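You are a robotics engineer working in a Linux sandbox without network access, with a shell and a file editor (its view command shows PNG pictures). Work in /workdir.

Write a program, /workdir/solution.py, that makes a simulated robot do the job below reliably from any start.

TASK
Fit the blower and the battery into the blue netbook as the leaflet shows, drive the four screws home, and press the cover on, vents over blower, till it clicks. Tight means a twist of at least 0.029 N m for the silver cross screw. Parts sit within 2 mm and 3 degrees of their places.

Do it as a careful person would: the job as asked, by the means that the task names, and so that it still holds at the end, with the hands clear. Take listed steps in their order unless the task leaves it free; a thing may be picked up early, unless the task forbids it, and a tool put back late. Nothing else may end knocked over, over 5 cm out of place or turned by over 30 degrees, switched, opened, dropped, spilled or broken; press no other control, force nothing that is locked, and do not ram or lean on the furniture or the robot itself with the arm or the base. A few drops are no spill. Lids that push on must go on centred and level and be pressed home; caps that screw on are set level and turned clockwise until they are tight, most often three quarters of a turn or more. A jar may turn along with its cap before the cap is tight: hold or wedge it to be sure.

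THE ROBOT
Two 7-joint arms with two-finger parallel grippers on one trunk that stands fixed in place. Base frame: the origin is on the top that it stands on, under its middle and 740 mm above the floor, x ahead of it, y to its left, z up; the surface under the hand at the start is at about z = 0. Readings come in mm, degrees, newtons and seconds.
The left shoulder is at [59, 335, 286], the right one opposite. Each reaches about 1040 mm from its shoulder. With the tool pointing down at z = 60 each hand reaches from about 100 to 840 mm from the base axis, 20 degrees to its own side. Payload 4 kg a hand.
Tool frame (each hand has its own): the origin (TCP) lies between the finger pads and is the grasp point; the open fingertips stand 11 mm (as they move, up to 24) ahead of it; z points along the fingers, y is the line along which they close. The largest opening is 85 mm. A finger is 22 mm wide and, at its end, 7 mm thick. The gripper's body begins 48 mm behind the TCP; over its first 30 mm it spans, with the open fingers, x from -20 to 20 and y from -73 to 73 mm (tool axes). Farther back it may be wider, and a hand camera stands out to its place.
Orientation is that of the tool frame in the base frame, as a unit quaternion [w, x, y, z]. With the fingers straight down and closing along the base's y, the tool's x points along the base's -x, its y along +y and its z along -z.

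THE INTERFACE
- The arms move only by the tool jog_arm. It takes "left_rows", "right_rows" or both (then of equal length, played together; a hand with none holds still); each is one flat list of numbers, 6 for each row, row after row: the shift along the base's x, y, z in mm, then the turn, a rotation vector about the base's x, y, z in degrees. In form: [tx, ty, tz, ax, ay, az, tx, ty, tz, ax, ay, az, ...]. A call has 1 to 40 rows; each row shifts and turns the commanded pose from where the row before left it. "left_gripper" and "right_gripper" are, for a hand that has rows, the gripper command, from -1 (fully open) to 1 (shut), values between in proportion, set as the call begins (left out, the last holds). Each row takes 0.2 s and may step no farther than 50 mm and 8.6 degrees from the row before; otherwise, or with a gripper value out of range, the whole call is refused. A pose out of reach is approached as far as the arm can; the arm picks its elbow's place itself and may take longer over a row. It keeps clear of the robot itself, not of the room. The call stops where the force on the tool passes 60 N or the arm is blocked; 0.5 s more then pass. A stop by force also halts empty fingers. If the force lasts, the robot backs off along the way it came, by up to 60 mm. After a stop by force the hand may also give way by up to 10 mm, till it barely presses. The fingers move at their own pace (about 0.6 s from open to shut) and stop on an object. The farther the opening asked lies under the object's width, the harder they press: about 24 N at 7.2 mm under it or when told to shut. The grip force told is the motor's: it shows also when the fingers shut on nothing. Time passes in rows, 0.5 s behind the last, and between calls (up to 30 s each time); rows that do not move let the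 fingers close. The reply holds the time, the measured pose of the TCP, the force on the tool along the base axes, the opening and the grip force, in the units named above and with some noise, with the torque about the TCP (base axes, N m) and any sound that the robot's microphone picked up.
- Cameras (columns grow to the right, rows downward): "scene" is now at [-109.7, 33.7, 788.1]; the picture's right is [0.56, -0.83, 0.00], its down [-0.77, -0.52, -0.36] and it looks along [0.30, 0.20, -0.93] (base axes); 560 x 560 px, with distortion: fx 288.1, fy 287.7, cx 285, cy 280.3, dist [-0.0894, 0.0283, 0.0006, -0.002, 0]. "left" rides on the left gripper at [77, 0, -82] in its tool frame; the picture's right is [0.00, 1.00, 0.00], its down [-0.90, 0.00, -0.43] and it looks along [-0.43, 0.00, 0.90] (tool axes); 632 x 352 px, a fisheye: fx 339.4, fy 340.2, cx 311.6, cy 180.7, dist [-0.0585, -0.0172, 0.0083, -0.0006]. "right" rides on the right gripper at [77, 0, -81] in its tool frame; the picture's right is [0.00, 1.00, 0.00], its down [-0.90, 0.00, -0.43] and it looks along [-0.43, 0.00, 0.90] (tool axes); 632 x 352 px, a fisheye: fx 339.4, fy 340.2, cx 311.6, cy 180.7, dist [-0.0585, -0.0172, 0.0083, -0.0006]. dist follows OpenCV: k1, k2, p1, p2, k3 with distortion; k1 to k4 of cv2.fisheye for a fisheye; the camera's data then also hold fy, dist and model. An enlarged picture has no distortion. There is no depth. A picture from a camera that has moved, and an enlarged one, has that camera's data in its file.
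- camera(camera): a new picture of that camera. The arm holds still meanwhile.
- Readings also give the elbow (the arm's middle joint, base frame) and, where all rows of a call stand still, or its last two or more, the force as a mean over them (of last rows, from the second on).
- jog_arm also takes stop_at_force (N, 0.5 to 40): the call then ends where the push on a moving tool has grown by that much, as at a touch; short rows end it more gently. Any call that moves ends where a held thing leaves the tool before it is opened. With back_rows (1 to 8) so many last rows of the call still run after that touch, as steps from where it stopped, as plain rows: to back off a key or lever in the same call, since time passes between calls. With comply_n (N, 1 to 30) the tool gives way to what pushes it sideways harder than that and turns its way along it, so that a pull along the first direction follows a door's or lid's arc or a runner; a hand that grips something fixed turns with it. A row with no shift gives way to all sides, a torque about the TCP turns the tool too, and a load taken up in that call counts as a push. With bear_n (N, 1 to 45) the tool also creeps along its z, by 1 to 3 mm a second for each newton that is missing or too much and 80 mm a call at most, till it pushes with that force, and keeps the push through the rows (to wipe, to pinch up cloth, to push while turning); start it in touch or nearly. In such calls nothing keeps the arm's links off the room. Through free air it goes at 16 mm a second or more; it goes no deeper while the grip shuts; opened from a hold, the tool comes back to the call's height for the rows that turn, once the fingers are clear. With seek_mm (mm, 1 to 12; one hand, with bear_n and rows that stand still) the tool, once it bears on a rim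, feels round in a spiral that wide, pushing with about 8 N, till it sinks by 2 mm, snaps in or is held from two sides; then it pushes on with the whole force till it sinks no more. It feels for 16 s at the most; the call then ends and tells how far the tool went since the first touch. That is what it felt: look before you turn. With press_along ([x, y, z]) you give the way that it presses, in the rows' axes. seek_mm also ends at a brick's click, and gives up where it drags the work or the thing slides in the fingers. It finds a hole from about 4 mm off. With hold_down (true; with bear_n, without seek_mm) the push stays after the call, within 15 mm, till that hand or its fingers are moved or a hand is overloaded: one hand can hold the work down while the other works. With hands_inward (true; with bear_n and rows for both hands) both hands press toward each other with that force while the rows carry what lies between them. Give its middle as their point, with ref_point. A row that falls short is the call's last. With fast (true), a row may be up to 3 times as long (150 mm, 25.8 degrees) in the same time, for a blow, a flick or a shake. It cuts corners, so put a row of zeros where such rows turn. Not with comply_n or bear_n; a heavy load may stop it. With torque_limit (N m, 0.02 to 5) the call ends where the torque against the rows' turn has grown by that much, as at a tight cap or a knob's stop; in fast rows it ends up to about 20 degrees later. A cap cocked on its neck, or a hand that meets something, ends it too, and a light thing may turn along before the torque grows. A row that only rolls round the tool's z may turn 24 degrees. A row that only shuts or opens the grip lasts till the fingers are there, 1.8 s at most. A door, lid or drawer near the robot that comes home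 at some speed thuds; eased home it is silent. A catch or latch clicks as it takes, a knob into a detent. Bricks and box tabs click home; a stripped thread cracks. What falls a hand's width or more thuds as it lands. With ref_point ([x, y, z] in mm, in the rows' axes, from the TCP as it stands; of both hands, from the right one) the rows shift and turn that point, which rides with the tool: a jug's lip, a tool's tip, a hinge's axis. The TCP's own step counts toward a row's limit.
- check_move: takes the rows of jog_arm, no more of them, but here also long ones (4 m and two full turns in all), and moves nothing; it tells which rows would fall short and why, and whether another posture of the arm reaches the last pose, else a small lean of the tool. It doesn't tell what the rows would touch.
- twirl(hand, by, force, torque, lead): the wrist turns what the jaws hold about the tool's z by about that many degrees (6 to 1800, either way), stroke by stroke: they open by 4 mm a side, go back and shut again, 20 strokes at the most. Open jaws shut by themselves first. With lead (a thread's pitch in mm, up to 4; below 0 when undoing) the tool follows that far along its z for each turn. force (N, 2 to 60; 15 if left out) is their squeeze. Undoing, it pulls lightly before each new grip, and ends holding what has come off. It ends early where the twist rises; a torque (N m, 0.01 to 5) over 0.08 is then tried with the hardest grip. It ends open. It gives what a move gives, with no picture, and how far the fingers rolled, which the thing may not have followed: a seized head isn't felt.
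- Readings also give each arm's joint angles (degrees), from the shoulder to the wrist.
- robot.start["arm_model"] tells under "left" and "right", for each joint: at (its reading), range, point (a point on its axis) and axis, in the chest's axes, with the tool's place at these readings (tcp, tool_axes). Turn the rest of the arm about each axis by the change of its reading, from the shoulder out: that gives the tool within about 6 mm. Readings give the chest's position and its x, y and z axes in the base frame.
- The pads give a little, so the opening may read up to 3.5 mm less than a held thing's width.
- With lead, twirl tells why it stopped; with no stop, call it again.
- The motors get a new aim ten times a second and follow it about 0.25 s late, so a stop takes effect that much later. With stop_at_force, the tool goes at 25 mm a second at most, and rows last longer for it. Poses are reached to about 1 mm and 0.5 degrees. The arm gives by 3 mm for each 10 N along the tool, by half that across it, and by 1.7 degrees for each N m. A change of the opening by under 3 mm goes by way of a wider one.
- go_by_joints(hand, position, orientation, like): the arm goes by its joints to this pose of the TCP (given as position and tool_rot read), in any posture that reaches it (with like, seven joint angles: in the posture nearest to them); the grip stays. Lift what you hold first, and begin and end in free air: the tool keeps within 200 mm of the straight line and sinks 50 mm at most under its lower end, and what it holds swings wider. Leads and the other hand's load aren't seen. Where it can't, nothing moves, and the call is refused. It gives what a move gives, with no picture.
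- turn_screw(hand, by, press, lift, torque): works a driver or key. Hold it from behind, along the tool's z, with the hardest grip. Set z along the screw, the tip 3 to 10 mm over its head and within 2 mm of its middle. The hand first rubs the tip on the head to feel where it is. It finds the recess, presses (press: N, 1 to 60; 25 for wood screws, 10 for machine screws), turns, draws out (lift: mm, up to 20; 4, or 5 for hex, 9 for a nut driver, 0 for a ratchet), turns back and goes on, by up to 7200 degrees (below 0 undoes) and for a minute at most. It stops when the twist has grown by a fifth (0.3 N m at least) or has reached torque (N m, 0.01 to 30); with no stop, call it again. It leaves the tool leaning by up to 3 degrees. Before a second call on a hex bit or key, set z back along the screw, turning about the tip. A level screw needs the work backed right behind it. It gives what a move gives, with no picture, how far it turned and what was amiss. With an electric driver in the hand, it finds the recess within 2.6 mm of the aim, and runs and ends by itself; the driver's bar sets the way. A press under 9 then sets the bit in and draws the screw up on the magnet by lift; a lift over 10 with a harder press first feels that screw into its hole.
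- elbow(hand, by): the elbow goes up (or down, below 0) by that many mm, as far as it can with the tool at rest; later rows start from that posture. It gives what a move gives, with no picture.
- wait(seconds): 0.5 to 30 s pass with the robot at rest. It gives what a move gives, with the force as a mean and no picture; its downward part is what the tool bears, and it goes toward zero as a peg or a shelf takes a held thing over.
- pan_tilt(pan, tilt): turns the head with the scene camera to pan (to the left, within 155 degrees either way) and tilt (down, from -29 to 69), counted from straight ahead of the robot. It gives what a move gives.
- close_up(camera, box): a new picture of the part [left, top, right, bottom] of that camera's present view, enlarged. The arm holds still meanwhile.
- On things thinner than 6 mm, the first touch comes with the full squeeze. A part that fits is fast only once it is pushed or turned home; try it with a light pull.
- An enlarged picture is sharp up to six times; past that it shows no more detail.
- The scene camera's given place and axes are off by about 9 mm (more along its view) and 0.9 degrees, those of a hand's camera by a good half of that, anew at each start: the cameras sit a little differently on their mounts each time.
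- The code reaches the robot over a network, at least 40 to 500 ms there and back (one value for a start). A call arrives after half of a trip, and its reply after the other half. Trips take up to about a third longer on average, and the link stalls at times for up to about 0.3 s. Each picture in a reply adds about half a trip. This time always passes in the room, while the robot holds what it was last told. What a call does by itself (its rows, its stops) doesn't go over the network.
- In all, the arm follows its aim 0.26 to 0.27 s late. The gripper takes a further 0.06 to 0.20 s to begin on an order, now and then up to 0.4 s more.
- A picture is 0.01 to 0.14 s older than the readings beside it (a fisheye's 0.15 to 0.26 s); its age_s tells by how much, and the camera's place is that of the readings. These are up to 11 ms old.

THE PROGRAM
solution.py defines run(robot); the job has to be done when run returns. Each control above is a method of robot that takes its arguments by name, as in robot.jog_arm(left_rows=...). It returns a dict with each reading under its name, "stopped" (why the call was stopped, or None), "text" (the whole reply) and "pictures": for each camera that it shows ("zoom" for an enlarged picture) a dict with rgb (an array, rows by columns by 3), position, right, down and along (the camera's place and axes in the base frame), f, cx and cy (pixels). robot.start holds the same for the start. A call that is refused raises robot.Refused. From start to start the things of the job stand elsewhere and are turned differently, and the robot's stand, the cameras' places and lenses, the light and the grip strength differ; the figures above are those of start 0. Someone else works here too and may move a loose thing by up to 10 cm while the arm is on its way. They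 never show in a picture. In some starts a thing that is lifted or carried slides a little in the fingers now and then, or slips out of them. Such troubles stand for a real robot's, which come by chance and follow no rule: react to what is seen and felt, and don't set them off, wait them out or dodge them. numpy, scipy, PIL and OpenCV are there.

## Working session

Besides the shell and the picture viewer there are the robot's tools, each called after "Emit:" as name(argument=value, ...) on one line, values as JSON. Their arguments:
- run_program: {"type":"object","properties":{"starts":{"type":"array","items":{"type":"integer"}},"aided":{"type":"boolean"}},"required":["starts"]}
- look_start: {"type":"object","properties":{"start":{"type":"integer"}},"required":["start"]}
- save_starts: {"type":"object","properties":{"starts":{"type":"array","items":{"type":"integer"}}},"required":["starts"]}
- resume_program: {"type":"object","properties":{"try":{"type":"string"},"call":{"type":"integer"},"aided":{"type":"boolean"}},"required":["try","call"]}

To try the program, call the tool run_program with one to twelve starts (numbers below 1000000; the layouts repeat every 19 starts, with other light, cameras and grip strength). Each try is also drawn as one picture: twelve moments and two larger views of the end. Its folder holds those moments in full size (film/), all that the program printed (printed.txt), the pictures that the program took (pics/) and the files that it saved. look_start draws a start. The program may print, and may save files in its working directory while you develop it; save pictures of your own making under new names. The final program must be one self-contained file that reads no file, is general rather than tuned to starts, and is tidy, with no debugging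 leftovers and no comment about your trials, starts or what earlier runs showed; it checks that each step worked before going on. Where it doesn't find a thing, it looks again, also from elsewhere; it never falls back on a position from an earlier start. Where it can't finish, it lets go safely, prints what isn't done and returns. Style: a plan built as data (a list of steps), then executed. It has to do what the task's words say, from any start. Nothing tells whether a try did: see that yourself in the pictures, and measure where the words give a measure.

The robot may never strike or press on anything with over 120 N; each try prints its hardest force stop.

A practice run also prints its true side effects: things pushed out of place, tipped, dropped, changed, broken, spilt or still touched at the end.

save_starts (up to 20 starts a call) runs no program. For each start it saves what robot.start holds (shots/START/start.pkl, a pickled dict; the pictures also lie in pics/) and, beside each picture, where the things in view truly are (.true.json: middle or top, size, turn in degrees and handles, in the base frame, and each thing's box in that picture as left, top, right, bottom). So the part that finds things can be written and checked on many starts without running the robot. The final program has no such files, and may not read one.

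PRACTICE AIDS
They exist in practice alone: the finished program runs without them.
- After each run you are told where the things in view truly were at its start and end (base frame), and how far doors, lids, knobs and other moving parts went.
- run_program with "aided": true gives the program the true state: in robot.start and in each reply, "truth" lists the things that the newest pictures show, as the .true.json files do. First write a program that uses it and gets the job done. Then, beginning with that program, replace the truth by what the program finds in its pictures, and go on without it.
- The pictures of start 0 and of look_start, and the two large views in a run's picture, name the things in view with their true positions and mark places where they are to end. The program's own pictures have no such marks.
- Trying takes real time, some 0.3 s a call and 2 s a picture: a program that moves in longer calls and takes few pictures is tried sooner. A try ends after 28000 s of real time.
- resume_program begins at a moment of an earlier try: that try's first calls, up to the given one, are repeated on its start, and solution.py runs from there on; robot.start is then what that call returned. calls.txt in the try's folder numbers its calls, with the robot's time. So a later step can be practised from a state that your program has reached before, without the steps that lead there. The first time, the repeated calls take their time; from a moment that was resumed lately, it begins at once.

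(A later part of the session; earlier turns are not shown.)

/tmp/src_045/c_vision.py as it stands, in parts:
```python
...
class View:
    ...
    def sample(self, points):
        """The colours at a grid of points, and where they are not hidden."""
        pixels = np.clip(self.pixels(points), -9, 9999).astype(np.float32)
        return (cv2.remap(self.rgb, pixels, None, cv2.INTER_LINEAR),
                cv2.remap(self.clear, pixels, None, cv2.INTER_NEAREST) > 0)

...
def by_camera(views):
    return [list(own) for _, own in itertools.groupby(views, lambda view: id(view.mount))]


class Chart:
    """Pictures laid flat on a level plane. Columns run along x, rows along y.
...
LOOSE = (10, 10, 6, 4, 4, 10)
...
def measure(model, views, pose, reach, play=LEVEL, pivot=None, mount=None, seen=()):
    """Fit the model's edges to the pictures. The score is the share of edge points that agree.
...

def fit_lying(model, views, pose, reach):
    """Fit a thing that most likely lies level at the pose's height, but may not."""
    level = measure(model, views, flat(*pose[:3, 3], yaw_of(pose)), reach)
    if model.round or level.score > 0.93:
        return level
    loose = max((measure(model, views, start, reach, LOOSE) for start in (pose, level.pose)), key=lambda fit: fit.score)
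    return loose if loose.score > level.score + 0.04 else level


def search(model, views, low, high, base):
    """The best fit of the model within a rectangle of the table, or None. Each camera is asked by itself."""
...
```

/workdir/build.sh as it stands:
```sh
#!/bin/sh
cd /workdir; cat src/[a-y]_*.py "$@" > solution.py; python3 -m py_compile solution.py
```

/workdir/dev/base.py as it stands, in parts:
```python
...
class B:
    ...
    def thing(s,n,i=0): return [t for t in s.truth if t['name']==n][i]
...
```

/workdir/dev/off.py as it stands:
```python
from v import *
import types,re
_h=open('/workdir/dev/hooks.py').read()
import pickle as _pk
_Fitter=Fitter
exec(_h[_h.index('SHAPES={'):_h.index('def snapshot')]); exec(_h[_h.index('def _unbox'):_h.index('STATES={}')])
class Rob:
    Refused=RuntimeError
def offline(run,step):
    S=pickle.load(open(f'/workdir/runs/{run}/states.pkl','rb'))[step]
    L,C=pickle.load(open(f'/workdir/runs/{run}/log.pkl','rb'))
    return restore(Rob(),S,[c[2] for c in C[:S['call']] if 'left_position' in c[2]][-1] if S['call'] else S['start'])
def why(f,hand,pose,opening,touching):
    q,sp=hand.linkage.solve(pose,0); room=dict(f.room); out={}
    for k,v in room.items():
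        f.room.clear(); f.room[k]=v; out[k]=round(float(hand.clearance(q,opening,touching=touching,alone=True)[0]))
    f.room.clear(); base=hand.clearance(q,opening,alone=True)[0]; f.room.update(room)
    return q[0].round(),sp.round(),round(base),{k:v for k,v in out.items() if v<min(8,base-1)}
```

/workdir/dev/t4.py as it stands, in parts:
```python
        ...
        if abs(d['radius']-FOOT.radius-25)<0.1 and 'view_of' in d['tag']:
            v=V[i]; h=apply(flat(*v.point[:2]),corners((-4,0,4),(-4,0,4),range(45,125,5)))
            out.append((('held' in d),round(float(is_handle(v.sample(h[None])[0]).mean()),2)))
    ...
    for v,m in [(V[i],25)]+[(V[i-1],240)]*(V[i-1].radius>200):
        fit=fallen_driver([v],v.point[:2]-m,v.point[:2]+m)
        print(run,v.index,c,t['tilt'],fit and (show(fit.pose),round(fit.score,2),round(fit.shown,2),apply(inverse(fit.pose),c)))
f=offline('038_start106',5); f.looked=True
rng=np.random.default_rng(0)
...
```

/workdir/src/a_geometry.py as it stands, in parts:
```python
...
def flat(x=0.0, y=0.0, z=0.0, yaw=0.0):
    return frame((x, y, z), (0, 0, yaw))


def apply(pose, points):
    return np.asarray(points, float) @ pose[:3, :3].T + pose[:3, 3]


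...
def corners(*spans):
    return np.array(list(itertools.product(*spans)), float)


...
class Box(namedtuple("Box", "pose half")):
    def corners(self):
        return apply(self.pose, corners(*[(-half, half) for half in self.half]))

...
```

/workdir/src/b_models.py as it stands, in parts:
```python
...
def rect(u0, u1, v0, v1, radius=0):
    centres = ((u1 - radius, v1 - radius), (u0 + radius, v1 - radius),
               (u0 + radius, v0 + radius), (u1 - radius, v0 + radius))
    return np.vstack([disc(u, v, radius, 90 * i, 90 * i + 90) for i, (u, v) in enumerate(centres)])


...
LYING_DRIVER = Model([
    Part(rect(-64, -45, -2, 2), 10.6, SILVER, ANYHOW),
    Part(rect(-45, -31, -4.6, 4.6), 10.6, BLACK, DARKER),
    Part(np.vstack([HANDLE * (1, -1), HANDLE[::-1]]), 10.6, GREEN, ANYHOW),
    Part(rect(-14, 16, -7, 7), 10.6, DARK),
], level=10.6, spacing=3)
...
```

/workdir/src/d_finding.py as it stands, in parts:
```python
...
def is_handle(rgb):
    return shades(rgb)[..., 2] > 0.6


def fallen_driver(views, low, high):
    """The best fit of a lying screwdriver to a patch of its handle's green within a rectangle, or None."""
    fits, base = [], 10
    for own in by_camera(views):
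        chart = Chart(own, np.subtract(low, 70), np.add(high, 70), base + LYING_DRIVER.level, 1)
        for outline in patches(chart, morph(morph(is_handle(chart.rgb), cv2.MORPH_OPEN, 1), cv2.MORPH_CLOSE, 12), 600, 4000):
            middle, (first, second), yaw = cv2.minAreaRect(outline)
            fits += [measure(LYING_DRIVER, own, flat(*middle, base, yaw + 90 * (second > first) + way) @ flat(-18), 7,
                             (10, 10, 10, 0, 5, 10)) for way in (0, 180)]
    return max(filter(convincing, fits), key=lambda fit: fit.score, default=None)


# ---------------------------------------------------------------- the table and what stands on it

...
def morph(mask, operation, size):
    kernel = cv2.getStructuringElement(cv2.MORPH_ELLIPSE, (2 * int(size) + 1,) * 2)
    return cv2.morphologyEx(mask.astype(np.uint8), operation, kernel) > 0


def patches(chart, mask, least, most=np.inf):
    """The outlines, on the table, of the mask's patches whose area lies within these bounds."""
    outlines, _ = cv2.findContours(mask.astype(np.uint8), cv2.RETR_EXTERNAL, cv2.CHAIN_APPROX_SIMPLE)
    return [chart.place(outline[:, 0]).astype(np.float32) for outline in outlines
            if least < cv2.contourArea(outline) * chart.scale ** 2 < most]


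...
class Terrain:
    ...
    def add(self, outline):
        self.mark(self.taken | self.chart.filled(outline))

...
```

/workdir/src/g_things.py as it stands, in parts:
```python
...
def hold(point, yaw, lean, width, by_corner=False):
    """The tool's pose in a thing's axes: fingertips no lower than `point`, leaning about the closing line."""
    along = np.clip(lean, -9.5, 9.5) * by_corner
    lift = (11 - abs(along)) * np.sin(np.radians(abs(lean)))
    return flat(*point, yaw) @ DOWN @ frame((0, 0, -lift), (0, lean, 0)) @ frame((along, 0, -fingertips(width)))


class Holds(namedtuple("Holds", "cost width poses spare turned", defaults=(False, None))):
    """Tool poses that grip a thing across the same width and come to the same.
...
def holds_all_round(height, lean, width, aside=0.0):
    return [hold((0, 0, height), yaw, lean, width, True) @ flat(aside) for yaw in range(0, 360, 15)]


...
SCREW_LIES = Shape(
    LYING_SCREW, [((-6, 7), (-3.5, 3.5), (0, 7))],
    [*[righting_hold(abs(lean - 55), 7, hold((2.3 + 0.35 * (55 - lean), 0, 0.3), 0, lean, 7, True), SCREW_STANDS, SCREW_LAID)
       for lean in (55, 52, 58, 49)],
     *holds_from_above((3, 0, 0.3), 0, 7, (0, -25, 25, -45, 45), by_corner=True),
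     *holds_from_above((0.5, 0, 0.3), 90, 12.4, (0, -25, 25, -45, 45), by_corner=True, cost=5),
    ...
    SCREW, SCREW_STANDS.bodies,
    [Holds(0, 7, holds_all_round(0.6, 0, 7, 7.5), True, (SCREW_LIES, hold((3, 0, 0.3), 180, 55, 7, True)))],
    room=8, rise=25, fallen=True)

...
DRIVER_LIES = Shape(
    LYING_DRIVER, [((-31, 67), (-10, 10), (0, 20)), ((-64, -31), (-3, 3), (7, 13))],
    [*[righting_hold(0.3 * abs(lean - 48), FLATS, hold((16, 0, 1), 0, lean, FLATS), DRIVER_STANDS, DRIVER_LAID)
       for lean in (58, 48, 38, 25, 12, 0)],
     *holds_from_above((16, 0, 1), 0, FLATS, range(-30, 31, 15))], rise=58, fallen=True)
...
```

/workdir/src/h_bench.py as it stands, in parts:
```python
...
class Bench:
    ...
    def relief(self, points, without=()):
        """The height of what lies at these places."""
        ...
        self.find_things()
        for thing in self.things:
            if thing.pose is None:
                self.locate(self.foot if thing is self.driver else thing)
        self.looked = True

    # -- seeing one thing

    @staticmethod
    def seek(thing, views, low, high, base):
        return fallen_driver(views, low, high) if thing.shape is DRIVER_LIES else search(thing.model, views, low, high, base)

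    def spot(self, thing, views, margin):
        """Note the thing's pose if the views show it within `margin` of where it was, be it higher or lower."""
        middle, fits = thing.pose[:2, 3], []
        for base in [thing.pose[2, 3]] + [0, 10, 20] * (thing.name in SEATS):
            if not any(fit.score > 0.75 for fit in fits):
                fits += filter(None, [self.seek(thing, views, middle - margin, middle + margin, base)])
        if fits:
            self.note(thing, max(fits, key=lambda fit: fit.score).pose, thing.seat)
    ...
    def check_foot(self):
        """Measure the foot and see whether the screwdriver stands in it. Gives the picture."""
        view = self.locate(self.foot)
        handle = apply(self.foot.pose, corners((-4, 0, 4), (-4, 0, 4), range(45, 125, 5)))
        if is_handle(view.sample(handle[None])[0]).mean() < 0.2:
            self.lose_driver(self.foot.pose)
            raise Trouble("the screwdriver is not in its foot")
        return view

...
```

View /tmp/a.png

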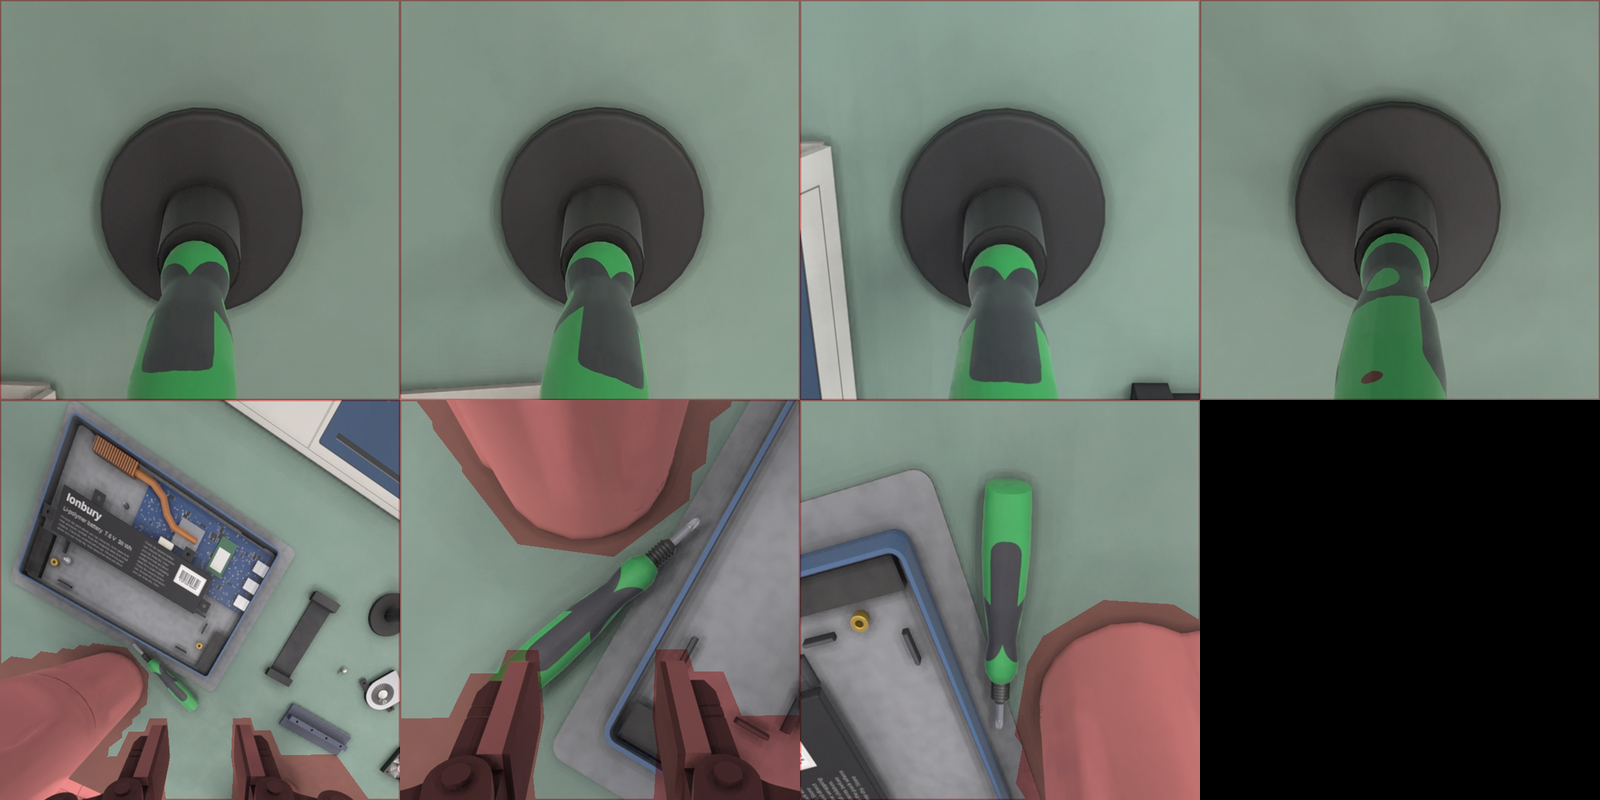

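```bash
cd /workdir && python3 - <<'E'
def sub(p,a,b,n=1):
    s=open(p).read(); assert s.count(a)>=1,(p,a); open(p,'w').write(s.replace(a,b))
H='src/h_bench.py'; G='src/g_things.py'; D='src/d_finding.py'; C='src/c_vision.py'
sub(H,"""        handle = apply(self.foot.pose, corners((-4, 0, 4), (-4, 0, 4), range(45, 125, 5)))
        if is_handle(view.sample(handle[None])[0]).mean() < 0.2:
""","""        neck = apply(self.foot.pose, corners((-3, 0, 3), (-3, 0, 3), range(31, 50, 2)))
        if is_handle(view.sample(neck[None])[0]).mean() < 0.2:
""")
sub(G,"""    [Holds(0, 7, holds_all_round(0.6, 0, 7, 7.5), True, (SCREW_LIES, hold((3, 0, 0.3), 180, 55, 7, True)))],
    room=8,""","""    [Holds(2 * height, width, holds_all_round(height, 0, width, 7.5), True, (SCREW_LIES, hold((3, 0, 0.3), 180, 55, 7, True)))
     for height, width in ((0.6, 7), (6.5, 5))], room=8,""")
s=open(D).read(); i=s.index('def fallen_driver'); j=s.index('# ---------------------------------------------------------------- the table and what')
s=s[:i]+'''def fallen_driver(views, low, high, base):
    """The best fit of a lying screwdriver to the patches of its handle's green within a rectangle, or None."""
    fits = []
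    for own in by_camera(views):
        chart = Chart(own, np.subtract(low, 90), np.add(high, 90), base + LYING_DRIVER.level, 1)
        for outline in patches(chart, morph(morph(is_handle(chart.rgb), cv2.MORPH_OPEN, 1), cv2.MORPH_DILATE, 20), 3000, 15000):
            middle, (first, second), yaw = cv2.minAreaRect(outline)
            fits += [fit_lying(LYING_DRIVER, own, flat(*middle, base, yaw + 90 * (second > first) + way) @ flat(-ahead), 7,
                               (10, 10, 10, 0, 5, 10)) for way in (0, 180) for ahead in (8, 18, 28, 38)]
    return max(filter(convincing, fits), key=lambda fit: fit.score, default=None)


'''+s[j:]
open(D,'w').write(s)
sub(C,"def fit_lying(model, views, pose, reach):","def fit_lying(model, views, pose, reach, play=LOOSE):")
sub(C,"measure(model, views, start, reach, LOOSE)","measure(model, views, start, reach, play)")
sub(H,'''    @staticmethod
    def seek(thing, views, low, high, base):
        return fallen_driver(views, low, high) if thing.shape is DRIVER_LIES else search(thing.model, views, low, high, base)
''','''    def seek(self, thing, views, low, high, base):
        if thing is self.driver:
            return fallen_driver(views, low, high, self.relief(apply(thing.pose, rect(0, 50, -3, 3) @ np.eye(2, 3)), [thing]).max())
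        return search(thing.model, views, low, high, base)
''')
E
cd dev; python3 - <<'E'
s=open('t4.py').read()
s=s.replace("corners((-4,0,4),(-4,0,4),range(45,125,5))","corners((-3,0,3),(-3,0,3),range(31,50,2))").replace("v.point[:2]+m)","v.point[:2]+m,round(c[2]-10.6) if m<100 else 0)")
s=s[:s.index("f=offline")]
open('t4.py','w').write(s)
E
python3 t4.py
```

```text
038_start101 []
038_start102 []
038_start103 []
038_start104 [(False, 0.48), (True, 0.0), (True, 0.0)]
038_start105 [(False, 0.16), (True, 0.0)]
038_start106 [(False, 0.4), (True, 0.0), (True, 0.0), (True, 0.0)]
038_start108 [(False, 0.48), (True, 0.0)]
038_start110 [(False, 0.21), (True, 0.0)]
038_start111 []
038_start116 []
038_start118 []
038_start3 []
044_start104 92 [ 238. -188.   20.] 96 (array([ 237.04, -187.81,   10.03,  -55.62,    3.61]), np.float64(0.89), np.float64(1.0), array([0.07, 0.68, 9.99]))
044_start104 91 [ 238. -188.   20.] 96 (array([ 237.1 , -190.57,    0.  ,  -54.71,    0.  ]), np.float64(0.88), np.float64(1.0), array([-1.58,  2.22, 20.  ]))
044_start104 93 [ 238. -188.   20.] 96 (array([ 236.47, -185.85,    9.  ,  -57.4 ,    0.  ]), np.float64(0.69), np.float64(0.89), array([ 2.63,  0.13, 11.  ]))
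044_start105 57 [291.  94.  23.] 90 (array([291.25,  94.19,  13.64,   9.46,   0.89]), np.float64(0.82), np.float64(1.0), array([-0.14, -0.15,  9.36]))
044_start105 56 [291.  94.  23.] 90 (array([292.98,  93.52,   6.74,   9.86,   3.41]), np.float64(0.81), np.float64(1.0), array([-0.9 ,  0.81, 16.34]))
044_start105 58 [291.  94.  23.] 90 (array([292.2 ,  91.19,  19.38,   7.18,   5.63]), np.float64(0.74), np.float64(0.9), array([-0.48,  2.95,  3.68]))
044_start106 53 [183. 214.  30.] 90 (array([182.74, 213.39,  22.36, 108.6 ,   1.38]), np.float64(0.88), np.float64(1.0), array([ 0.31, -0.44,  7.65]))
044_start106 52 [183. 214.  30.] 90 (array([182.89, 211.75,  29.33, 108.04,   5.  ]), np.float64(0.86), np.float64(1.0), array([ 2.04, -0.81,  0.85]))
044_start106 54 [183. 214.  30.] 90 (array([183.16, 213.21,  23.45, 108.35,   1.51]), np.float64(0.82), np.float64(1.0), array([ 0.97, -0.1 ,  6.53]))
044_start108 105 [10. 97. 11.] 90 (array([ 10.39,  96.68,   0.  , -12.82,   0.  ]), np.float64(0.8), np.float64(1.0), array([-0.45,  0.22, 11.  ]))
044_start108 104 [10. 97. 11.] 90 (array([  7.33,  95.25,  -1.97, -11.89,   8.27]), np.float64(0.88), np.float64(0.85), array([ 0.36,  2.28, 13.16]))
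044_start108 106 [10. 97. 11.] 90 (array([  8.32, 103.63,  16.13, -14.22,   2.88]), np.float64(0.83), np.float64(0.89), array([ 3.51, -6.01, -4.96]))
044_start110 157 [336. 106.  11.] 90 (array([335.88, 106.67,   2.3 , -55.79,   0.45]), np.float64(0.88), np.float64(1.0), array([ 0.56, -0.28,  8.71]))
044_start110 156 [336. 106.  11.] 90 (array([335.66, 105.81,   0.  , -55.73,   0.  ]), np.float64(0.89), np.float64(1.0), array([ 0.03,  0.39, 11.  ]))
044_start110 158 [336. 106.  11.] 90 (array([326.57, 105.76,  17.52, -51.84,   7.99]), np.float64(0.87), np.float64(0.93), array([ 6.49,  7.54, -5.7 ]))
044_start116 136 [236. -35.  10.] 87 (array([ 236.04,  -35.64,   -0.22, -171.37,    4.74]), np.float64(0.89), np.float64(0.89), array([ 0.79, -0.64, 10.19]))
044_start116 135 [236. -35.  10.] 87 (array([ 236.11,  -35.89,    0.  , -171.38,    0.  ]), np.float64(0.88), np.float64(1.0), array([-0.02, -0.89, 10.  ]))
044_start116 137 [236. -35.  10.] 87 (array([ 236.57,  -39.77,    8.05, -162.17,   18.68]), np.float64(0.79), np.float64(1.0), array([-0.24, -4.78,  1.98]))
044_start118 89 [110. 265.  11.] 90 (array([ 110.69,  265.12,    0.  , -107.79,    0.  ]), np.float64(0.87), np.float64(0.82), array([ 0.33, -0.62, 11.  ]))
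044_start118 88 [110. 265.  11.] 90 (array([ 110.18,  264.45,   -3.16, -107.32,    1.64]), np.float64(0.8), np.float64(1.0), array([-0.07, -0.33, 14.17]))
044_start118 90 [110. 265.  11.] 90 (array([ 110.03,  263.97,    0.  , -107.89,    0.  ]), np.float64(0.79), np.float64(1.0), array([-0.97, -0.34, 11.  ]))
```

```bash
cd /workdir && sed -i 's/range(31, 50, 2)))/range(31, 62, 2)))/; s/\[0\]).mean() < 0.2:/[0]).mean() < 0.05:/' src/h_bench.py && grep -n "neck" src/h_bench.py && cd dev && sed -i 's/range(31,50,2)/range(31,62,2)/' t4.py && python3 t4.py 2>&1 | grep 038 | grep False; cd .. && ./build.sh dev/hooks.py
```

```text
253:        neck = apply(self.foot.pose, corners((-3, 0, 3), (-3, 0, 3), range(31, 62, 2)))
254:        if is_handle(view.sample(neck[None])[0]).mean() < 0.05:
038_start104 [(False, 0.3), (True, 0.0), (True, 0.0)]
038_start105 [(False, 0.28), (True, 0.0)]
038_start106 [(False, 0.26), (True, 0.0), (True, 0.0), (True, 0.0)]
038_start108 [(False, 0.3), (True, 0.0)]
038_start110 [(False, 0.29), (True, 0.07)]
```

Emit:
run_program(starts=[101,102,103,104,111,116,110,118,115,119,107,109], aided=true)

```text
start 101: the program ran to its end; ended at 5523 s after 2804 calls; force stops 0; side effects: none; picture: runs/045_start101/film.png
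truly, at the start (base frame, mm): netbook blower middle [243.0, -72.0, 4.0], turned -146.0 degrees; flat netbook battery middle [250.0, 78.0, 17.0], turned 0.0 degrees; silver cross screw middle [72.0, 105.0, 6.0], turned -47.0 degrees; silver cross screw middle [64.0, -89.0, 6.0], turned 179.0 degrees; silver cross screw middle [89.0, -116.0, 6.0], turned -48.0 degrees; silver cross screw middle [65.0, 218.0, 6.0], turned 98.0 degrees; blue netbook cover middle [105.0, 659.0, 22.0], turned 15.0 degrees; green cross screwdriver middle [336.0, -53.0, 70.0], turned -87.0 degrees; screwdriver foot middle [335.0, -53.0, 20.0], turned -87.0 degrees; battery rest middle [250.0, 71.0, 6.0], turned 0.0 degrees; leaflet middle [512.0, 262.0, 133.0], turned -91.0 degrees; screw rail middle [150.0, -35.0, 9.0], turned -90.0 degrees; new case fan middle [170.0, -200.0, 5.0], turned -90.0 degrees; blue netbook middle [235.0, 300.0, 13.0], turned -90.0 degrees; cover rest middle [125.0, 582.0, 10.0], turned 116.0 degrees
truly, at the end (base frame, mm): flat netbook battery middle [203.0, 303.0, 15.0], turned -90.0 degrees; blue netbook cover middle [246.0, 303.0, 26.0], turned -90.0 degrees
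All steps are done.

start 102: the program did not end by itself; ended at 81 s after 58 calls; force stops 0; side effects: none; picture: runs/045_start102/film.png
truly, at the start (base frame, mm): netbook blower middle [274.0, -62.0, 4.0], turned -69.0 degrees; flat netbook battery middle [292.0, 101.0, 17.0], turned 3.0 degrees; silver cross screw middle [148.0, -191.0, 6.0], turned -155.0 degrees; silver cross screw middle [139.0, 288.0, 6.0], turned 70.0 degrees; silver cross screw middle [157.0, 255.0, 6.0], turned 145.0 degrees; blue netbook cover middle [150.0, 629.0, 23.0], turned 58.0 degrees; green cross screwdriver middle [382.0, -16.0, 70.0], turned -91.0 degrees; leaflet middle [543.0, 325.0, 133.0], turned -93.0 degrees; screwdriver foot middle [381.0, -16.0, 20.0], turned -91.0 degrees; battery rest middle [292.0, 94.0, 6.0], turned 3.0 degrees; screw rail middle [200.0, -35.0, 9.0], turned -90.0 degrees; blue netbook middle [285.0, 300.0, 13.0], turned -90.0 degrees; new case fan middle [220.0, -200.0, 5.0], turned -90.0 degrees
truly, at the end (base frame, mm): netbook blower middle [274.0, -62.0, 4.0], turned -69.0 degrees; flat netbook battery middle [292.0, 101.0, 17.0], turned 3.0 degrees; silver cross screw middle [139.0, 288.0, 6.0], turned 70.0 degrees; silver cross screw middle [157.0, 255.0, 6.0], turned 145.0 degrees; silver cross screw middle [263.0, 37.0, 6.0], turned 92.0 degrees; blue netbook cover middle [150.0, 629.0, 23.0], turned 58.0 degrees; blue netbook middle [285.0, 300.0, 13.0], turned -90.0 degrees; battery rest middle [292.0, 94.0, 6.0], turned 3.0 degrees; leaflet middle [543.0, 325.0, 133.0], turned -93.0 degrees; green cross screwdriver middle [382.0, -16.0, 70.0], turned -91.0 degrees; screw rail middle [200.0, -35.0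, 9.0], turned -90.0 degrees; screwdriver foot middle [381.0, -16.0, 20.0], turned -91.0 degrees

start 103: the program ran to its end; ended at 2961 s after 1430 calls; force stops 0; side effects: none; picture: runs/045_start103/film.png
truly, at the start (base frame, mm): netbook blower middle [319.0, -76.0, 4.0], turned -86.0 degrees; flat netbook battery middle [288.0, 90.0, 17.0], turned -2.0 degrees; silver cross screw middle [33.0, -94.0, 6.0], turned 172.0 degrees; silver cross screw middle [418.0, -94.0, 6.0], turned 48.0 degrees; silver cross screw middle [21.0, 171.0, 6.0], turned 132.0 degrees; silver cross screw middle [147.0, 110.0, 6.0], turned -129.0 degrees; blue netbook cover middle [212.0, 687.0, 23.0], turned 86.0 degrees; green cross screwdriver middle [485.0, -5.0, 70.0], turned -120.0 degrees; leaflet middle [567.0, 349.0, 133.0], turned -101.0 degrees; screwdriver foot middle [484.0, -5.0, 20.0], turned -120.0 degrees; battery rest middle [287.0, 83.0, 6.0], turned -2.0 degrees; screw rail middle [200.0, -35.0, 9.0], turned -90.0 degrees; blue netbook middle [285.0, 300.0, 13.0], turned -90.0 degrees; new case fan middle [220.0, -200.0, 5.0], turned -90.0 degrees
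truly, at the end (base frame, mm): netbook blower middle [329.0, 387.0, 14.0], turned -90.0 degrees; flat netbook battery middle [243.0, 302.0, 15.0], turned -90.0 degrees; silver cross screw middle [268.0, 362.0, 16.0], turned 17.0 degrees; silver cross screw middle [226.0, 195.0, 16.0], turned -7.0 degrees; blue netbook cover middle [286.0, 302.0, 26.0], turned -90.0 degrees
All steps are done.

start 104: the program ran to its end; ended at 1418 s after 720 calls; force stops 0; side effects: none; picture: runs/045_start104/film.png
truly, at the start (base frame, mm): netbook blower middle [332.0, -416.0, 4.0], turned -170.0 degrees; flat netbook battery middle [290.0, -208.0, 17.0], turned 0.0 degrees; silver cross screw middle [293.0, -290.0, 6.0], turned 127.0 degrees; silver cross screw middle [130.0, -159.0, 6.0], turned -174.0 degrees; silver cross screw middle [348.0, -266.0, 6.0], turned -69.0 degrees; silver cross screw middle [219.0, -442.0, 6.0], turned -132.0 degrees; blue netbook cover middle [317.0, 408.0, 22.0], turned -33.0 degrees; leaflet middle [536.0, -69.0, 133.0], turned -92.0 degrees; green cross screwdriver middle [384.0, -334.0, 70.0], turned -86.0 degrees; screwdriver foot middle [383.0, -334.0, 20.0], turned -86.0 degrees; screw rail middle [200.0, -335.0, 9.0], turned -90.0 degrees; blue netbook middle [285.0, 0.0, 13.0], turned -90.0 degrees; new case fan middle [220.0, -500.0, 5.0], turned -90.0 degrees
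truly, at the end (base frame, mm): netbook blower middle [328.0, 87.0, 14.0], turned -90.0 degrees; flat netbook battery middle [241.0, 2.0, 15.0], turned -90.0 degrees; silver cross screw middle [267.0, -58.0, 21.0], turned 130.0 degrees; silver cross screw middle [267.0, 62.0, 16.0], turned -162.0 degrees; silver cross screw middle [224.0, -105.0, 21.0], turned -102.0 degrees; blue netbook cover middle [317.0, 408.0, 22.0], turned -33.0 degrees
Stopped (pick up the fallen screwdriver: the screwdriver is out of reach). Not done: pick up the fallen screwdriver; drive the screw in hole 2 home; drive the screw in hole 3 home; drive the screw in hole 4 home; put the screwdriver back; lay the cover on; press the cover till it clicks.

start 111: the program ran to its end; ended at 2038 s after 885 calls; force stops 0; side effects: none; picture: runs/045_start111/film.png
truly, at the start (base frame, mm): netbook blower middle [238.0, 30.0, 4.0], turned -90.0 degrees; flat netbook battery middle [256.0, 136.0, 17.0], turned 1.0 degrees; silver cross screw middle [272.0, -25.0, 6.0], turned 26.0 degrees; silver cross screw middle [86.0, -129.0, 6.0], turned 19.0 degrees; silver cross screw middle [112.0, 93.0, 6.0], turned 154.0 degrees; silver cross screw middle [243.0, 18.0, 14.0], turned 37.0 degrees; blue netbook cover middle [197.0, 724.0, 23.0], turned -133.0 degrees; green cross screwdriver middle [353.0, 35.0, 70.0], turned -118.0 degrees; screwdriver foot middle [353.0, 36.0, 20.0], turned -118.0 degrees; leaflet middle [526.0, 354.0, 133.0], turned -83.0 degrees; screw rail middle [150.0, 15.0, 9.0], turned -90.0 degrees; blue netbook middle [235.0, 350.0, 13.0], turned -90.0 degrees; new case fan middle [170.0, -150.0, 5.0], turned -90.0 degrees; leaflet middle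 [429.0, -350.0, 133.0], turned -90.0 degrees; mini computer lid middle [215.0, -320.0, 63.0], turned -90.0 degrees; mini computer middle [215.0, -320.0, 29.0], turned -90.0 degrees
truly, at the end (base frame, mm): netbook blower middle [289.0, 435.0, 14.0], turned -89.0 degrees; flat netbook battery middle [203.0, 350.0, 15.0], turned -90.0 degrees; silver cross screw middle [229.0, 410.0, 16.0], turned -85.0 degrees; silver cross screw middle [187.0, 243.0, 16.0], turned -17.0 degrees; silver cross screw middle [186.0, 457.0, 16.0], turned 72.0 degrees; silver cross screw middle [230.0, 290.0, 16.0], turned 43.0 degrees; blue netbook cover middle [246.0, 350.0, 26.0], turned -90.0 degrees
All steps are done.

start 116: the program did not end by itself; ended at 75 s after 57 calls; force stops 0; side effects: none; picture: runs/045_start116/film.png
truly, at the start (base frame, mm): netbook blower middle [225.0, -68.0, 4.0], turned -92.0 degrees; flat netbook battery middle [222.0, 42.0, 17.0], turned -8.0 degrees; silver cross screw middle [93.0, 152.0, 6.0], turned -7.0 degrees; silver cross screw middle [-1.0, 182.0, 6.0], turned 128.0 degrees; silver cross screw middle [90.0, 190.0, 6.0], turned 1.0 degrees; blue netbook cover middle [198.0, 558.0, 23.0], turned -4.0 degrees; green cross screwdriver middle [333.0, -89.0, 70.0], turned -85.0 degrees; screwdriver foot middle [332.0, -89.0, 20.0], turned -85.0 degrees; battery rest middle [221.0, 35.0, 6.0], turned -8.0 degrees; leaflet middle [499.0, 293.0, 133.0], turned -93.0 degrees; screw rail middle [150.0, -85.0, 9.0], turned -90.0 degrees; blue netbook middle [235.0, 250.0, 13.0], turned -90.0 degrees; cover rest middle [237.0, 556.0, 10.0], turned 68.0 degrees; new case fan middle [170.0, -250.0, 5.0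], turned -90.0 degrees
truly, at the end (base frame, mm): netbook blower middle [225.0, -68.0, 4.0], turned -92.0 degrees; flat netbook battery middle [222.0, 42.0, 17.0], turned -8.0 degrees; silver cross screw middle [93.0, 152.0, 6.0], turned -7.0 degrees; silver cross screw middle [-1.0, 182.0, 6.0], turned 128.0 degrees; silver cross screw middle [90.0, 190.0, 6.0], turned 1.0 degrees; silver cross screw middle [387.0, 0.0, 6.0], turned 149.0 degrees; blue netbook cover middle [198.0, 558.0, 23.0], turned -4.0 degrees; blue netbook middle [235.0, 250.0, 13.0], turned -90.0 degrees; battery rest middle [221.0, 35.0, 6.0], turned -8.0 degrees; screw rail middle [150.0, -85.0, 9.0], turned -90.0 degrees; leaflet middle [499.0, 293.0, 133.0], turned -93.0 degrees; green cross screwdriver middle [333.0, -89.0, 70.0], turned -85.0 degrees; screwdriver foot middle [332.0, -89.0, 20.0], turned -85.0 degrees; cover rest middle [237.0, 556.0, 10.0], turned 68.0 degrees

start 110: the program ran to its end; ended at 2145 s after 1082 calls; force stops 0; side effects: none; picture: runs/045_start110/film.png
truly, at the start (base frame, mm): netbook blower middle [241.0, 69.0, 4.0], turned 56.0 degrees; flat netbook battery middle [238.0, 230.0, 17.0], turned -1.0 degrees; silver cross screw middle [104.0, 154.0, 6.0], turned 103.0 degrees; silver cross screw middle [229.0, 139.0, 6.0], turned -122.0 degrees; silver cross screw middle [21.0, 231.0, 6.0], turned 95.0 degrees; blue netbook cover middle [98.0, 770.0, 22.0], turned -154.0 degrees; leaflet middle [514.0, 465.0, 133.0], turned -87.0 degrees; green cross screwdriver middle [381.0, 130.0, 70.0], turned -103.0 degrees; screwdriver foot middle [380.0, 131.0, 20.0], turned -103.0 degrees; blue netbook middle [235.0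, 450.0, 13.0], turned -90.0 degrees; battery rest middle [238.0, 223.0, 6.0], turned -1.0 degrees; screw rail middle [150.0, 115.0, 9.0], turned -90.0 degrees; new case fan middle [170.0, -50.0, 5.0], turned -90.0 degrees; leaflet middle [429.0, -250.0, 133.0], turned -90.0 degrees; mini computer lid middle [215.0, -220.0, 63.0], turned -90.0 degrees; mini computer middle [215.0, -220.0, 29.0], turned -90.0 degrees
truly, at the end (base frame, mm): netbook blower middle [290.0, 536.0, 14.0], turned -89.0 degrees; flat netbook battery middle [204.0, 450.0, 15.0], turned -90.0 degrees; silver cross screw middle [231.0, 390.0, 16.0], turned -95.0 degrees; blue netbook cover middle [98.0, 770.0, 22.0], turned -154.0 degrees
Stopped (raise the hand clear and empty it: the right arm can't get to [232. 358. 188.]). Not done: drive the screw in hole 4 home; lay the cover on; press the cover till it clicks.

start 118: the simulator could not run this start; take another

start 115: the program ran to its end; ended at 2258 s after 1102 calls; force stops 0; side effects: none; picture: runs/045_start115/film.png
truly, at the start (base frame, mm): netbook blower middle [60.0, 217.0, 4.0], turned 99.0 degrees; flat netbook battery middle [290.0, 42.0, 17.0], turned 0.0 degrees; silver cross screw middle [431.0, -67.0, 6.0], turned 158.0 degrees; silver cross screw middle [293.0, -134.0, 6.0], turned -13.0 degrees; blue netbook cover middle [225.0, 583.0, 23.0], turned 99.0 degrees; green cross screwdriver middle [357.0, -46.0, 70.0], turned -91.0 degrees; screwdriver foot middle [356.0, -46.0, 20.0], turned -91.0 degrees; battery rest middle [290.0, 35.0, 6.0], turned 0.0 degrees; leaflet middle [550.0, 171.0, 133.0], turned -88.0 degrees; screw rail middle [200.0, -85.0, 9.0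], turned -90.0 degrees; blue netbook middle [285.0, 250.0, 13.0], turned -90.0 degrees; new case fan middle [220.0, -250.0, 5.0], turned -90.0 degrees
truly, at the end (base frame, mm): netbook blower middle [329.0, 335.0, 14.0], turned -91.0 degrees; flat netbook battery middle [243.0, 251.0, 15.0], turned -91.0 degrees; silver cross screw middle [225.0, 144.0, 16.0], turned 155.0 degrees; blue netbook cover middle [286.0, 250.0, 26.0], turned -90.0 degrees
All steps are done.

start 119: the program ran to its end; ended at 1746 s after 922 calls; force stops 0; side effects: none; picture: runs/045_start119/film.png
truly, at the start (base frame, mm): netbook blower middle [249.0, -165.0, 4.0], turned -70.0 degrees; flat netbook battery middle [240.0, -58.0, 17.0], turned 0.0 degrees; silver cross screw middle [29.0, 121.0, 6.0], turned 33.0 degrees; silver cross screw middle [79.0, -38.0, 6.0], turned 59.0 degrees; silver cross screw middle [193.0, -169.0, 6.0], turned 29.0 degrees; silver cross screw middle [229.0, -154.0, 14.0], turned 153.0 degrees; blue netbook cover middle [216.0, 556.0, 21.0], turned 10.0 degrees; green cross screwdriver middle [362.0, -186.0, 70.0], turned -65.0 degrees; leaflet middle [521.0, 226.0, 133.0], turned -88.0 degrees; battery rest middle [240.0, -65.0, 6.0], turned 0.0 degrees; blue netbook middle [235.0, 150.0, 13.0], turned -90.0 degrees; screwdriver foot middle [361.0, -187.0, 20.0], turned -65.0 degrees; cover rest middle [190.0, 508.0, 10.0], turned 99.0 degrees; screw rail middle [150.0, -185.0, 9.0], turned -90.0 degrees
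truly, at the end (base frame, mm): netbook blower middle [278.0, 237.0, 14.0], turned -90.0 degrees; flat netbook battery middle [191.0, 152.0, 15.0], turned -90.0 degrees; silver cross screw middle [175.0, 259.0, 16.0], turned -125.0 degrees; silver cross screw middle [218.0, 212.0, 16.0], turned 21.0 degrees; silver cross screw middle [217.0, 92.0, 16.0], turned -9.0 degrees; silver cross screw middle [174.0, 45.0, 16.0], turned 72.0 degrees; blue netbook cover middle [234.0, 152.0, 26.0], turned -90.0 degrees
All steps are done.

start 107: the program ran to its end; ended at 2338 s after 1214 calls; force stops 0; side effects: none; picture: runs/045_start107/film.png
truly, at the start (base frame, mm): netbook blower middle [280.0, -200.0, 4.0], turned 124.0 degrees; flat netbook battery middle [271.0, -13.0, 17.0], turned -2.0 degrees; silver cross screw middle [100.0, 222.0, 6.0], turned 160.0 degrees; silver cross screw middle [145.0, 178.0, 6.0], turned -16.0 degrees; silver cross screw middle [219.0, -222.0, 6.0], turned -89.0 degrees; silver cross screw middle [251.0, -117.0, 6.0], turned 134.0 degrees; blue netbook cover middle [260.0, 551.0, 23.0], turned 142.0 degrees; green cross screwdriver middle [379.0, -148.0, 70.0], turned -110.0 degrees; leaflet middle [547.0, 128.0, 133.0], turned -84.0 degrees; battery rest middle [271.0, -20.0, 6.0], turned -2.0 degrees; cover rest middle [266.0, 475.0, 10.0], turned 78.0 degrees; screwdriver foot middle [378.0, -148.0, 20.0], turned -110.0 degrees; screw rail middle [200.0, -135.0, 9.0], turned -90.0 degrees; blue netbook middle [285.0, 200.0, 13.0], turned -90.0 degrees
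truly, at the end (base frame, mm): netbook blower middle [329.0, 286.0, 14.0], turned -90.0 degrees; flat netbook battery middle [242.0, 201.0, 15.0], turned -90.0 degrees; silver cross screw middle [268.0, 261.0, 16.0], turned 74.0 degrees; silver cross screw middle [225.0, 308.0, 16.0], turned -51.0 degrees; silver cross screw middle [268.0, 141.0, 16.0], turned 103.0 degrees; blue netbook cover middle [285.0, 201.0, 27.0], turned -90.0 degrees
All steps are done.

start 109: the program ran to its end; ended at 4900 s after 2889 calls; force stops 0; side effects: nb driver on the floor; picture: runs/045_start109/film.png
truly, at the start (base frame, mm): netbook blower middle [99.0, 207.0, 4.0], turned -108.0 degrees; flat netbook battery middle [301.0, -16.0, 17.0], turned 1.0 degrees; silver cross screw middle [116.0, -124.0, 6.0], turned 141.0 degrees; silver cross screw middle [138.0, -73.0, 6.0], turned 162.0 degrees; silver cross screw middle [126.0, 104.0, 6.0], turned 89.0 degrees; blue netbook cover middle [240.0, 584.0, 23.0], turned 24.0 degrees; green cross screwdriver middle [312.0, -106.0, 70.0], turned -88.0 degrees; leaflet middle [560.0, 124.0, 133.0], turned -84.0 degrees; battery rest middle [301.0, -23.0, 6.0], turned 1.0 degrees; screwdriver foot middle [311.0, -106.0, 20.0], turned -87.0 degrees; blue netbook middle [285.0, 200.0, 13.0], turned -90.0 degrees; screw rail middle [200.0, -135.0, 9.0], turned -90.0 degrees; cover rest middle [264.0, 519.0, 10.0], turned 87.0 degrees; new case fan middle [220.0, -300.0, 5.0], turned -90.0 degrees
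truly, at the end (base frame, mm): netbook blower middle [328.0, 286.0, 14.0], turned -90.0 degrees; flat netbook battery middle [241.0, 201.0, 15.0], turned -90.0 degrees; silver cross screw middle [267.0, 140.0, 21.0], turned 142.0 degrees; silver cross screw middle [267.0, 260.0, 19.0], turned 2.0 degrees; silver cross screw middle [224.0, 93.0, 21.0], turned 41.0 degrees; silver cross screw middle [224.0, 307.0, 16.0], turned -54.0 degrees; blue netbook cover middle [240.0, 584.0, 23.0], turned 24.0 degrees
Stopped (pick up the fallen screwdriver: the screwdriver is not in sight). Not done: pick up the fallen screwdriver; drive the screw in hole 2 home; drive the screw in hole 3 home; drive the screw in hole 4 home; put the screwdriver back; lay the cover on; press the cover till it clicks.
```

```bash
cd /workdir/runs; ls -d 045*; for s in 102 116; do echo == $s; cat 045_start$s/printed.txt | tail -5; tail -12 045_start$s/trace.txt | cut -c1-220; done; for s in 101 103 104 109 110 111 115 119 107; do echo == $s; grep -c . 045_start$s/trace.txt; grep -E "END" 045_start$s/trace.txt | cut -c1-200; done
```

```text
045_start101
045_start102
045_start103
045_start104
045_start107
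045_start109
045_start110
045_start111
045_start115
045_start116
045_start118
045_start119
== 102
[58 p26 t80]   search NETBOOK [p22] -> Fit([288.7, 301.2, -1.0, -90.1, 0.7] 0.95 0.98)
[58 p26 t80]   search NETBOOK [p23] -> Fit([285.1, 297.4, -2.9, -90.3, 0.5] 0.96 0.99)
[58 p26 t80]   search NETBOOK [p24] -> Fit([281.5, 299.6, -1.0, -90.0, 0.6] 0.94 0.98)
[58 p26 t80]   search NETBOOK [p25] -> Fit([282.9, 299.2, -3.0, -90.3, 0.4] 0.96 0.76)
[58 p26 t80]   measure NETBOOK [p22 p23 p24 p25] -> Fit([285.1, 300.5, -0.5, -89.9, 0.0] 0.96 1.00)
[58 p26 t80]   search NETBOOK [p0 p1 p2 p3 p4 p5] -> Fit([281.9, 300.0, -22.1, -90.5, 0.6] 0.91 0.97)
[58 p26 t80]   measure NETBOOK [p0 p1 p2 p3 p4 p5] -> Fit([285.1, 300.5, 0.0, -89.9, 0.0] 0.92 0.97)
[58 p26 t80]   search NETBOOK [p0 p1 p2 p3 p4 p5] -> Fit([285.1, 300.5, 0.0, -89.9, 0.0] 0.91 0.97)
[58 p26 t80]   search BLOWER [p0 p1 p2 p3 p4 p5] -> Fit([274.8, -61.3, 0.0, -69.0, 0.0] 0.94 0.95)
[58 p26 t80]   search BATTERY [p0 p1 p2 p3 p4 p5] -> Fit([292.9, 94.4, 12.0, 3.3, 0.0] 0.94 0.95)
[58 p26 t80]   search COVER [p0 p1 p2 p3 p4 p5] -> Fit([144.0, 627.2, 9.8, 57.9, 0.5] 0.99 0.94)
[58 p26 t80]   search FOOT [p0 p1 p2 p3 p4 p5] -> Fit([381.1, -15.4, 0.0, -2.5, 0.0] 0.98 0.92)
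== 116
[57 p26 t75]   search NETBOOK [p22] -> Fit([226.9, 256.0, -2.6, -89.6, 0.2] 0.95 0.99)
[57 p26 t75]   search NETBOOK [p23] -> Fit([241.2, 258.8, 0.0, -89.7, 0.0] 0.95 1.00)
[57 p26 t75]   search NETBOOK [p24] -> Fit([244.1, 246.4, -3.3, -89.6, 0.2] 0.96 0.92)
[57 p26 t75]   search NETBOOK [p25] -> Fit([245.0, 248.3, 2.8, -89.9, 0.5] 0.93 0.84)
[57 p26 t75]   measure NETBOOK [p22 p23 p24 p25] -> Fit([235.0, 250.0, -0.4, -90.0, 0.0] 0.95 1.00)
[57 p26 t75]   search NETBOOK [p0 p1 p2 p3 p4 p5] -> Fit([246.5, 245.7, 2.1, -91.0, 0.3] 0.93 0.97)
[57 p26 t75]   measure NETBOOK [p0 p1 p2 p3 p4 p5] -> Fit([235.0, 250.0, 0.0, -90.0, 0.0] 0.93 0.97)
[57 p26 t75]   search NETBOOK [p0 p1 p2 p3 p4 p5] -> Fit([235.0, 250.1, 0.0, -90.0, 0.0] 0.93 0.97)
[57 p26 t75]   search BLOWER [p0 p1 p2 p3 p4 p5] -> Fit([225.1, -67.7, 0.0, -92.3, 0.0] 0.96 0.95)
[57 p26 t75]   search BATTERY [p0 p1 p2 p3 p4 p5] -> Fit([220.7, 35.0, 12.0, -7.9, 0.0] 0.93 0.95)
[57 p26 t75]   search COVER [p0 p1 p2 p3 p4 p5] -> Fit([203.2, 566.5, 23.3, -3.5, 1.1] 1.00 0.93)
[57 p26 t75]   search FOOT [p0 p1 p2 p3 p4 p5] -> Fit([332.4, -88.6, 0.0, 0.8, 0.0] 0.97 0.94)
== 101
1387
[2804 p925 t5523] END wall 6284 cpu 517 {'go_by_joints': (1076, 1949), 'pan_tilt': (31, 38), 'camera': (31, 34), 'close_up': (925, 1125), 'wait': (352, 373), 'jog_arm': (389, 2041)}
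== 103
867
[1430 p247 t2961] END wall 3603 cpu 197 {'go_by_joints': (623, 908), 'pan_tilt': (1, 1), 'camera': (1, 1), 'close_up': (247, 342), 'wait': (220, 599), 'jog_arm': (338, 1344)}
== 104
468
[720 p142 t1418] END wall 2089 cpu 142 {'go_by_joints': (287, 381), 'pan_tilt': (2, 1), 'camera': (2, 2), 'close_up': (142, 569), 'wait': (103, 97), 'jog_arm': (184, 672)}
== 109
1199
[2889 p1244 t4900] END wall 5605 cpu 718 {'go_by_joints': (1019, 2309), 'pan_tilt': (49, 58), 'camera': (49, 52), 'close_up': (1244, 1395), 'wait': (343, 314), 'jog_arm': (185, 540)}
== 110
696
[1058 p176 t2145] END wall 2726 cpu 122 {'go_by_joints': (460, 678), 'pan_tilt': (1, 1), 'camera': (1, 1), 'close_up': (176, 221), 'wait': (155, 138), 'jog_arm': (265, 1350)}
== 111
534
[885 p148 t2038] END wall 2675 cpu 109 {'go_by_joints': (370, 549), 'pan_tilt': (1, 1), 'camera': (1, 1), 'close_up': (148, 199), 'wait': (127, 127), 'jog_arm': (238, 1479)}
== 115
694
[1102 p210 t2258] END wall 3073 cpu 254 {'go_by_joints': (462, 1092), 'pan_tilt': (1, 1), 'camera': (1, 1), 'close_up': (210, 269), 'wait': (174, 164), 'jog_arm': (254, 1064)}
== 119
579
[922 p159 t1746] END wall 2485 cpu 108 {'go_by_joints': (372, 428), 'pan_tilt': (1, 1), 'camera': (1, 1), 'close_up': (159, 178), 'wait': (138, 114), 'jog_arm': (251, 1450)}
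== 107
761
[1214 p187 t2338] END wall 2911 cpu 136 {'go_by_joints': (538, 734), 'pan_tilt': (1, 0), 'camera': (1, 1), 'close_up': (187, 222), 'wait': (166, 140), 'jog_arm': (321, 1596)}
```

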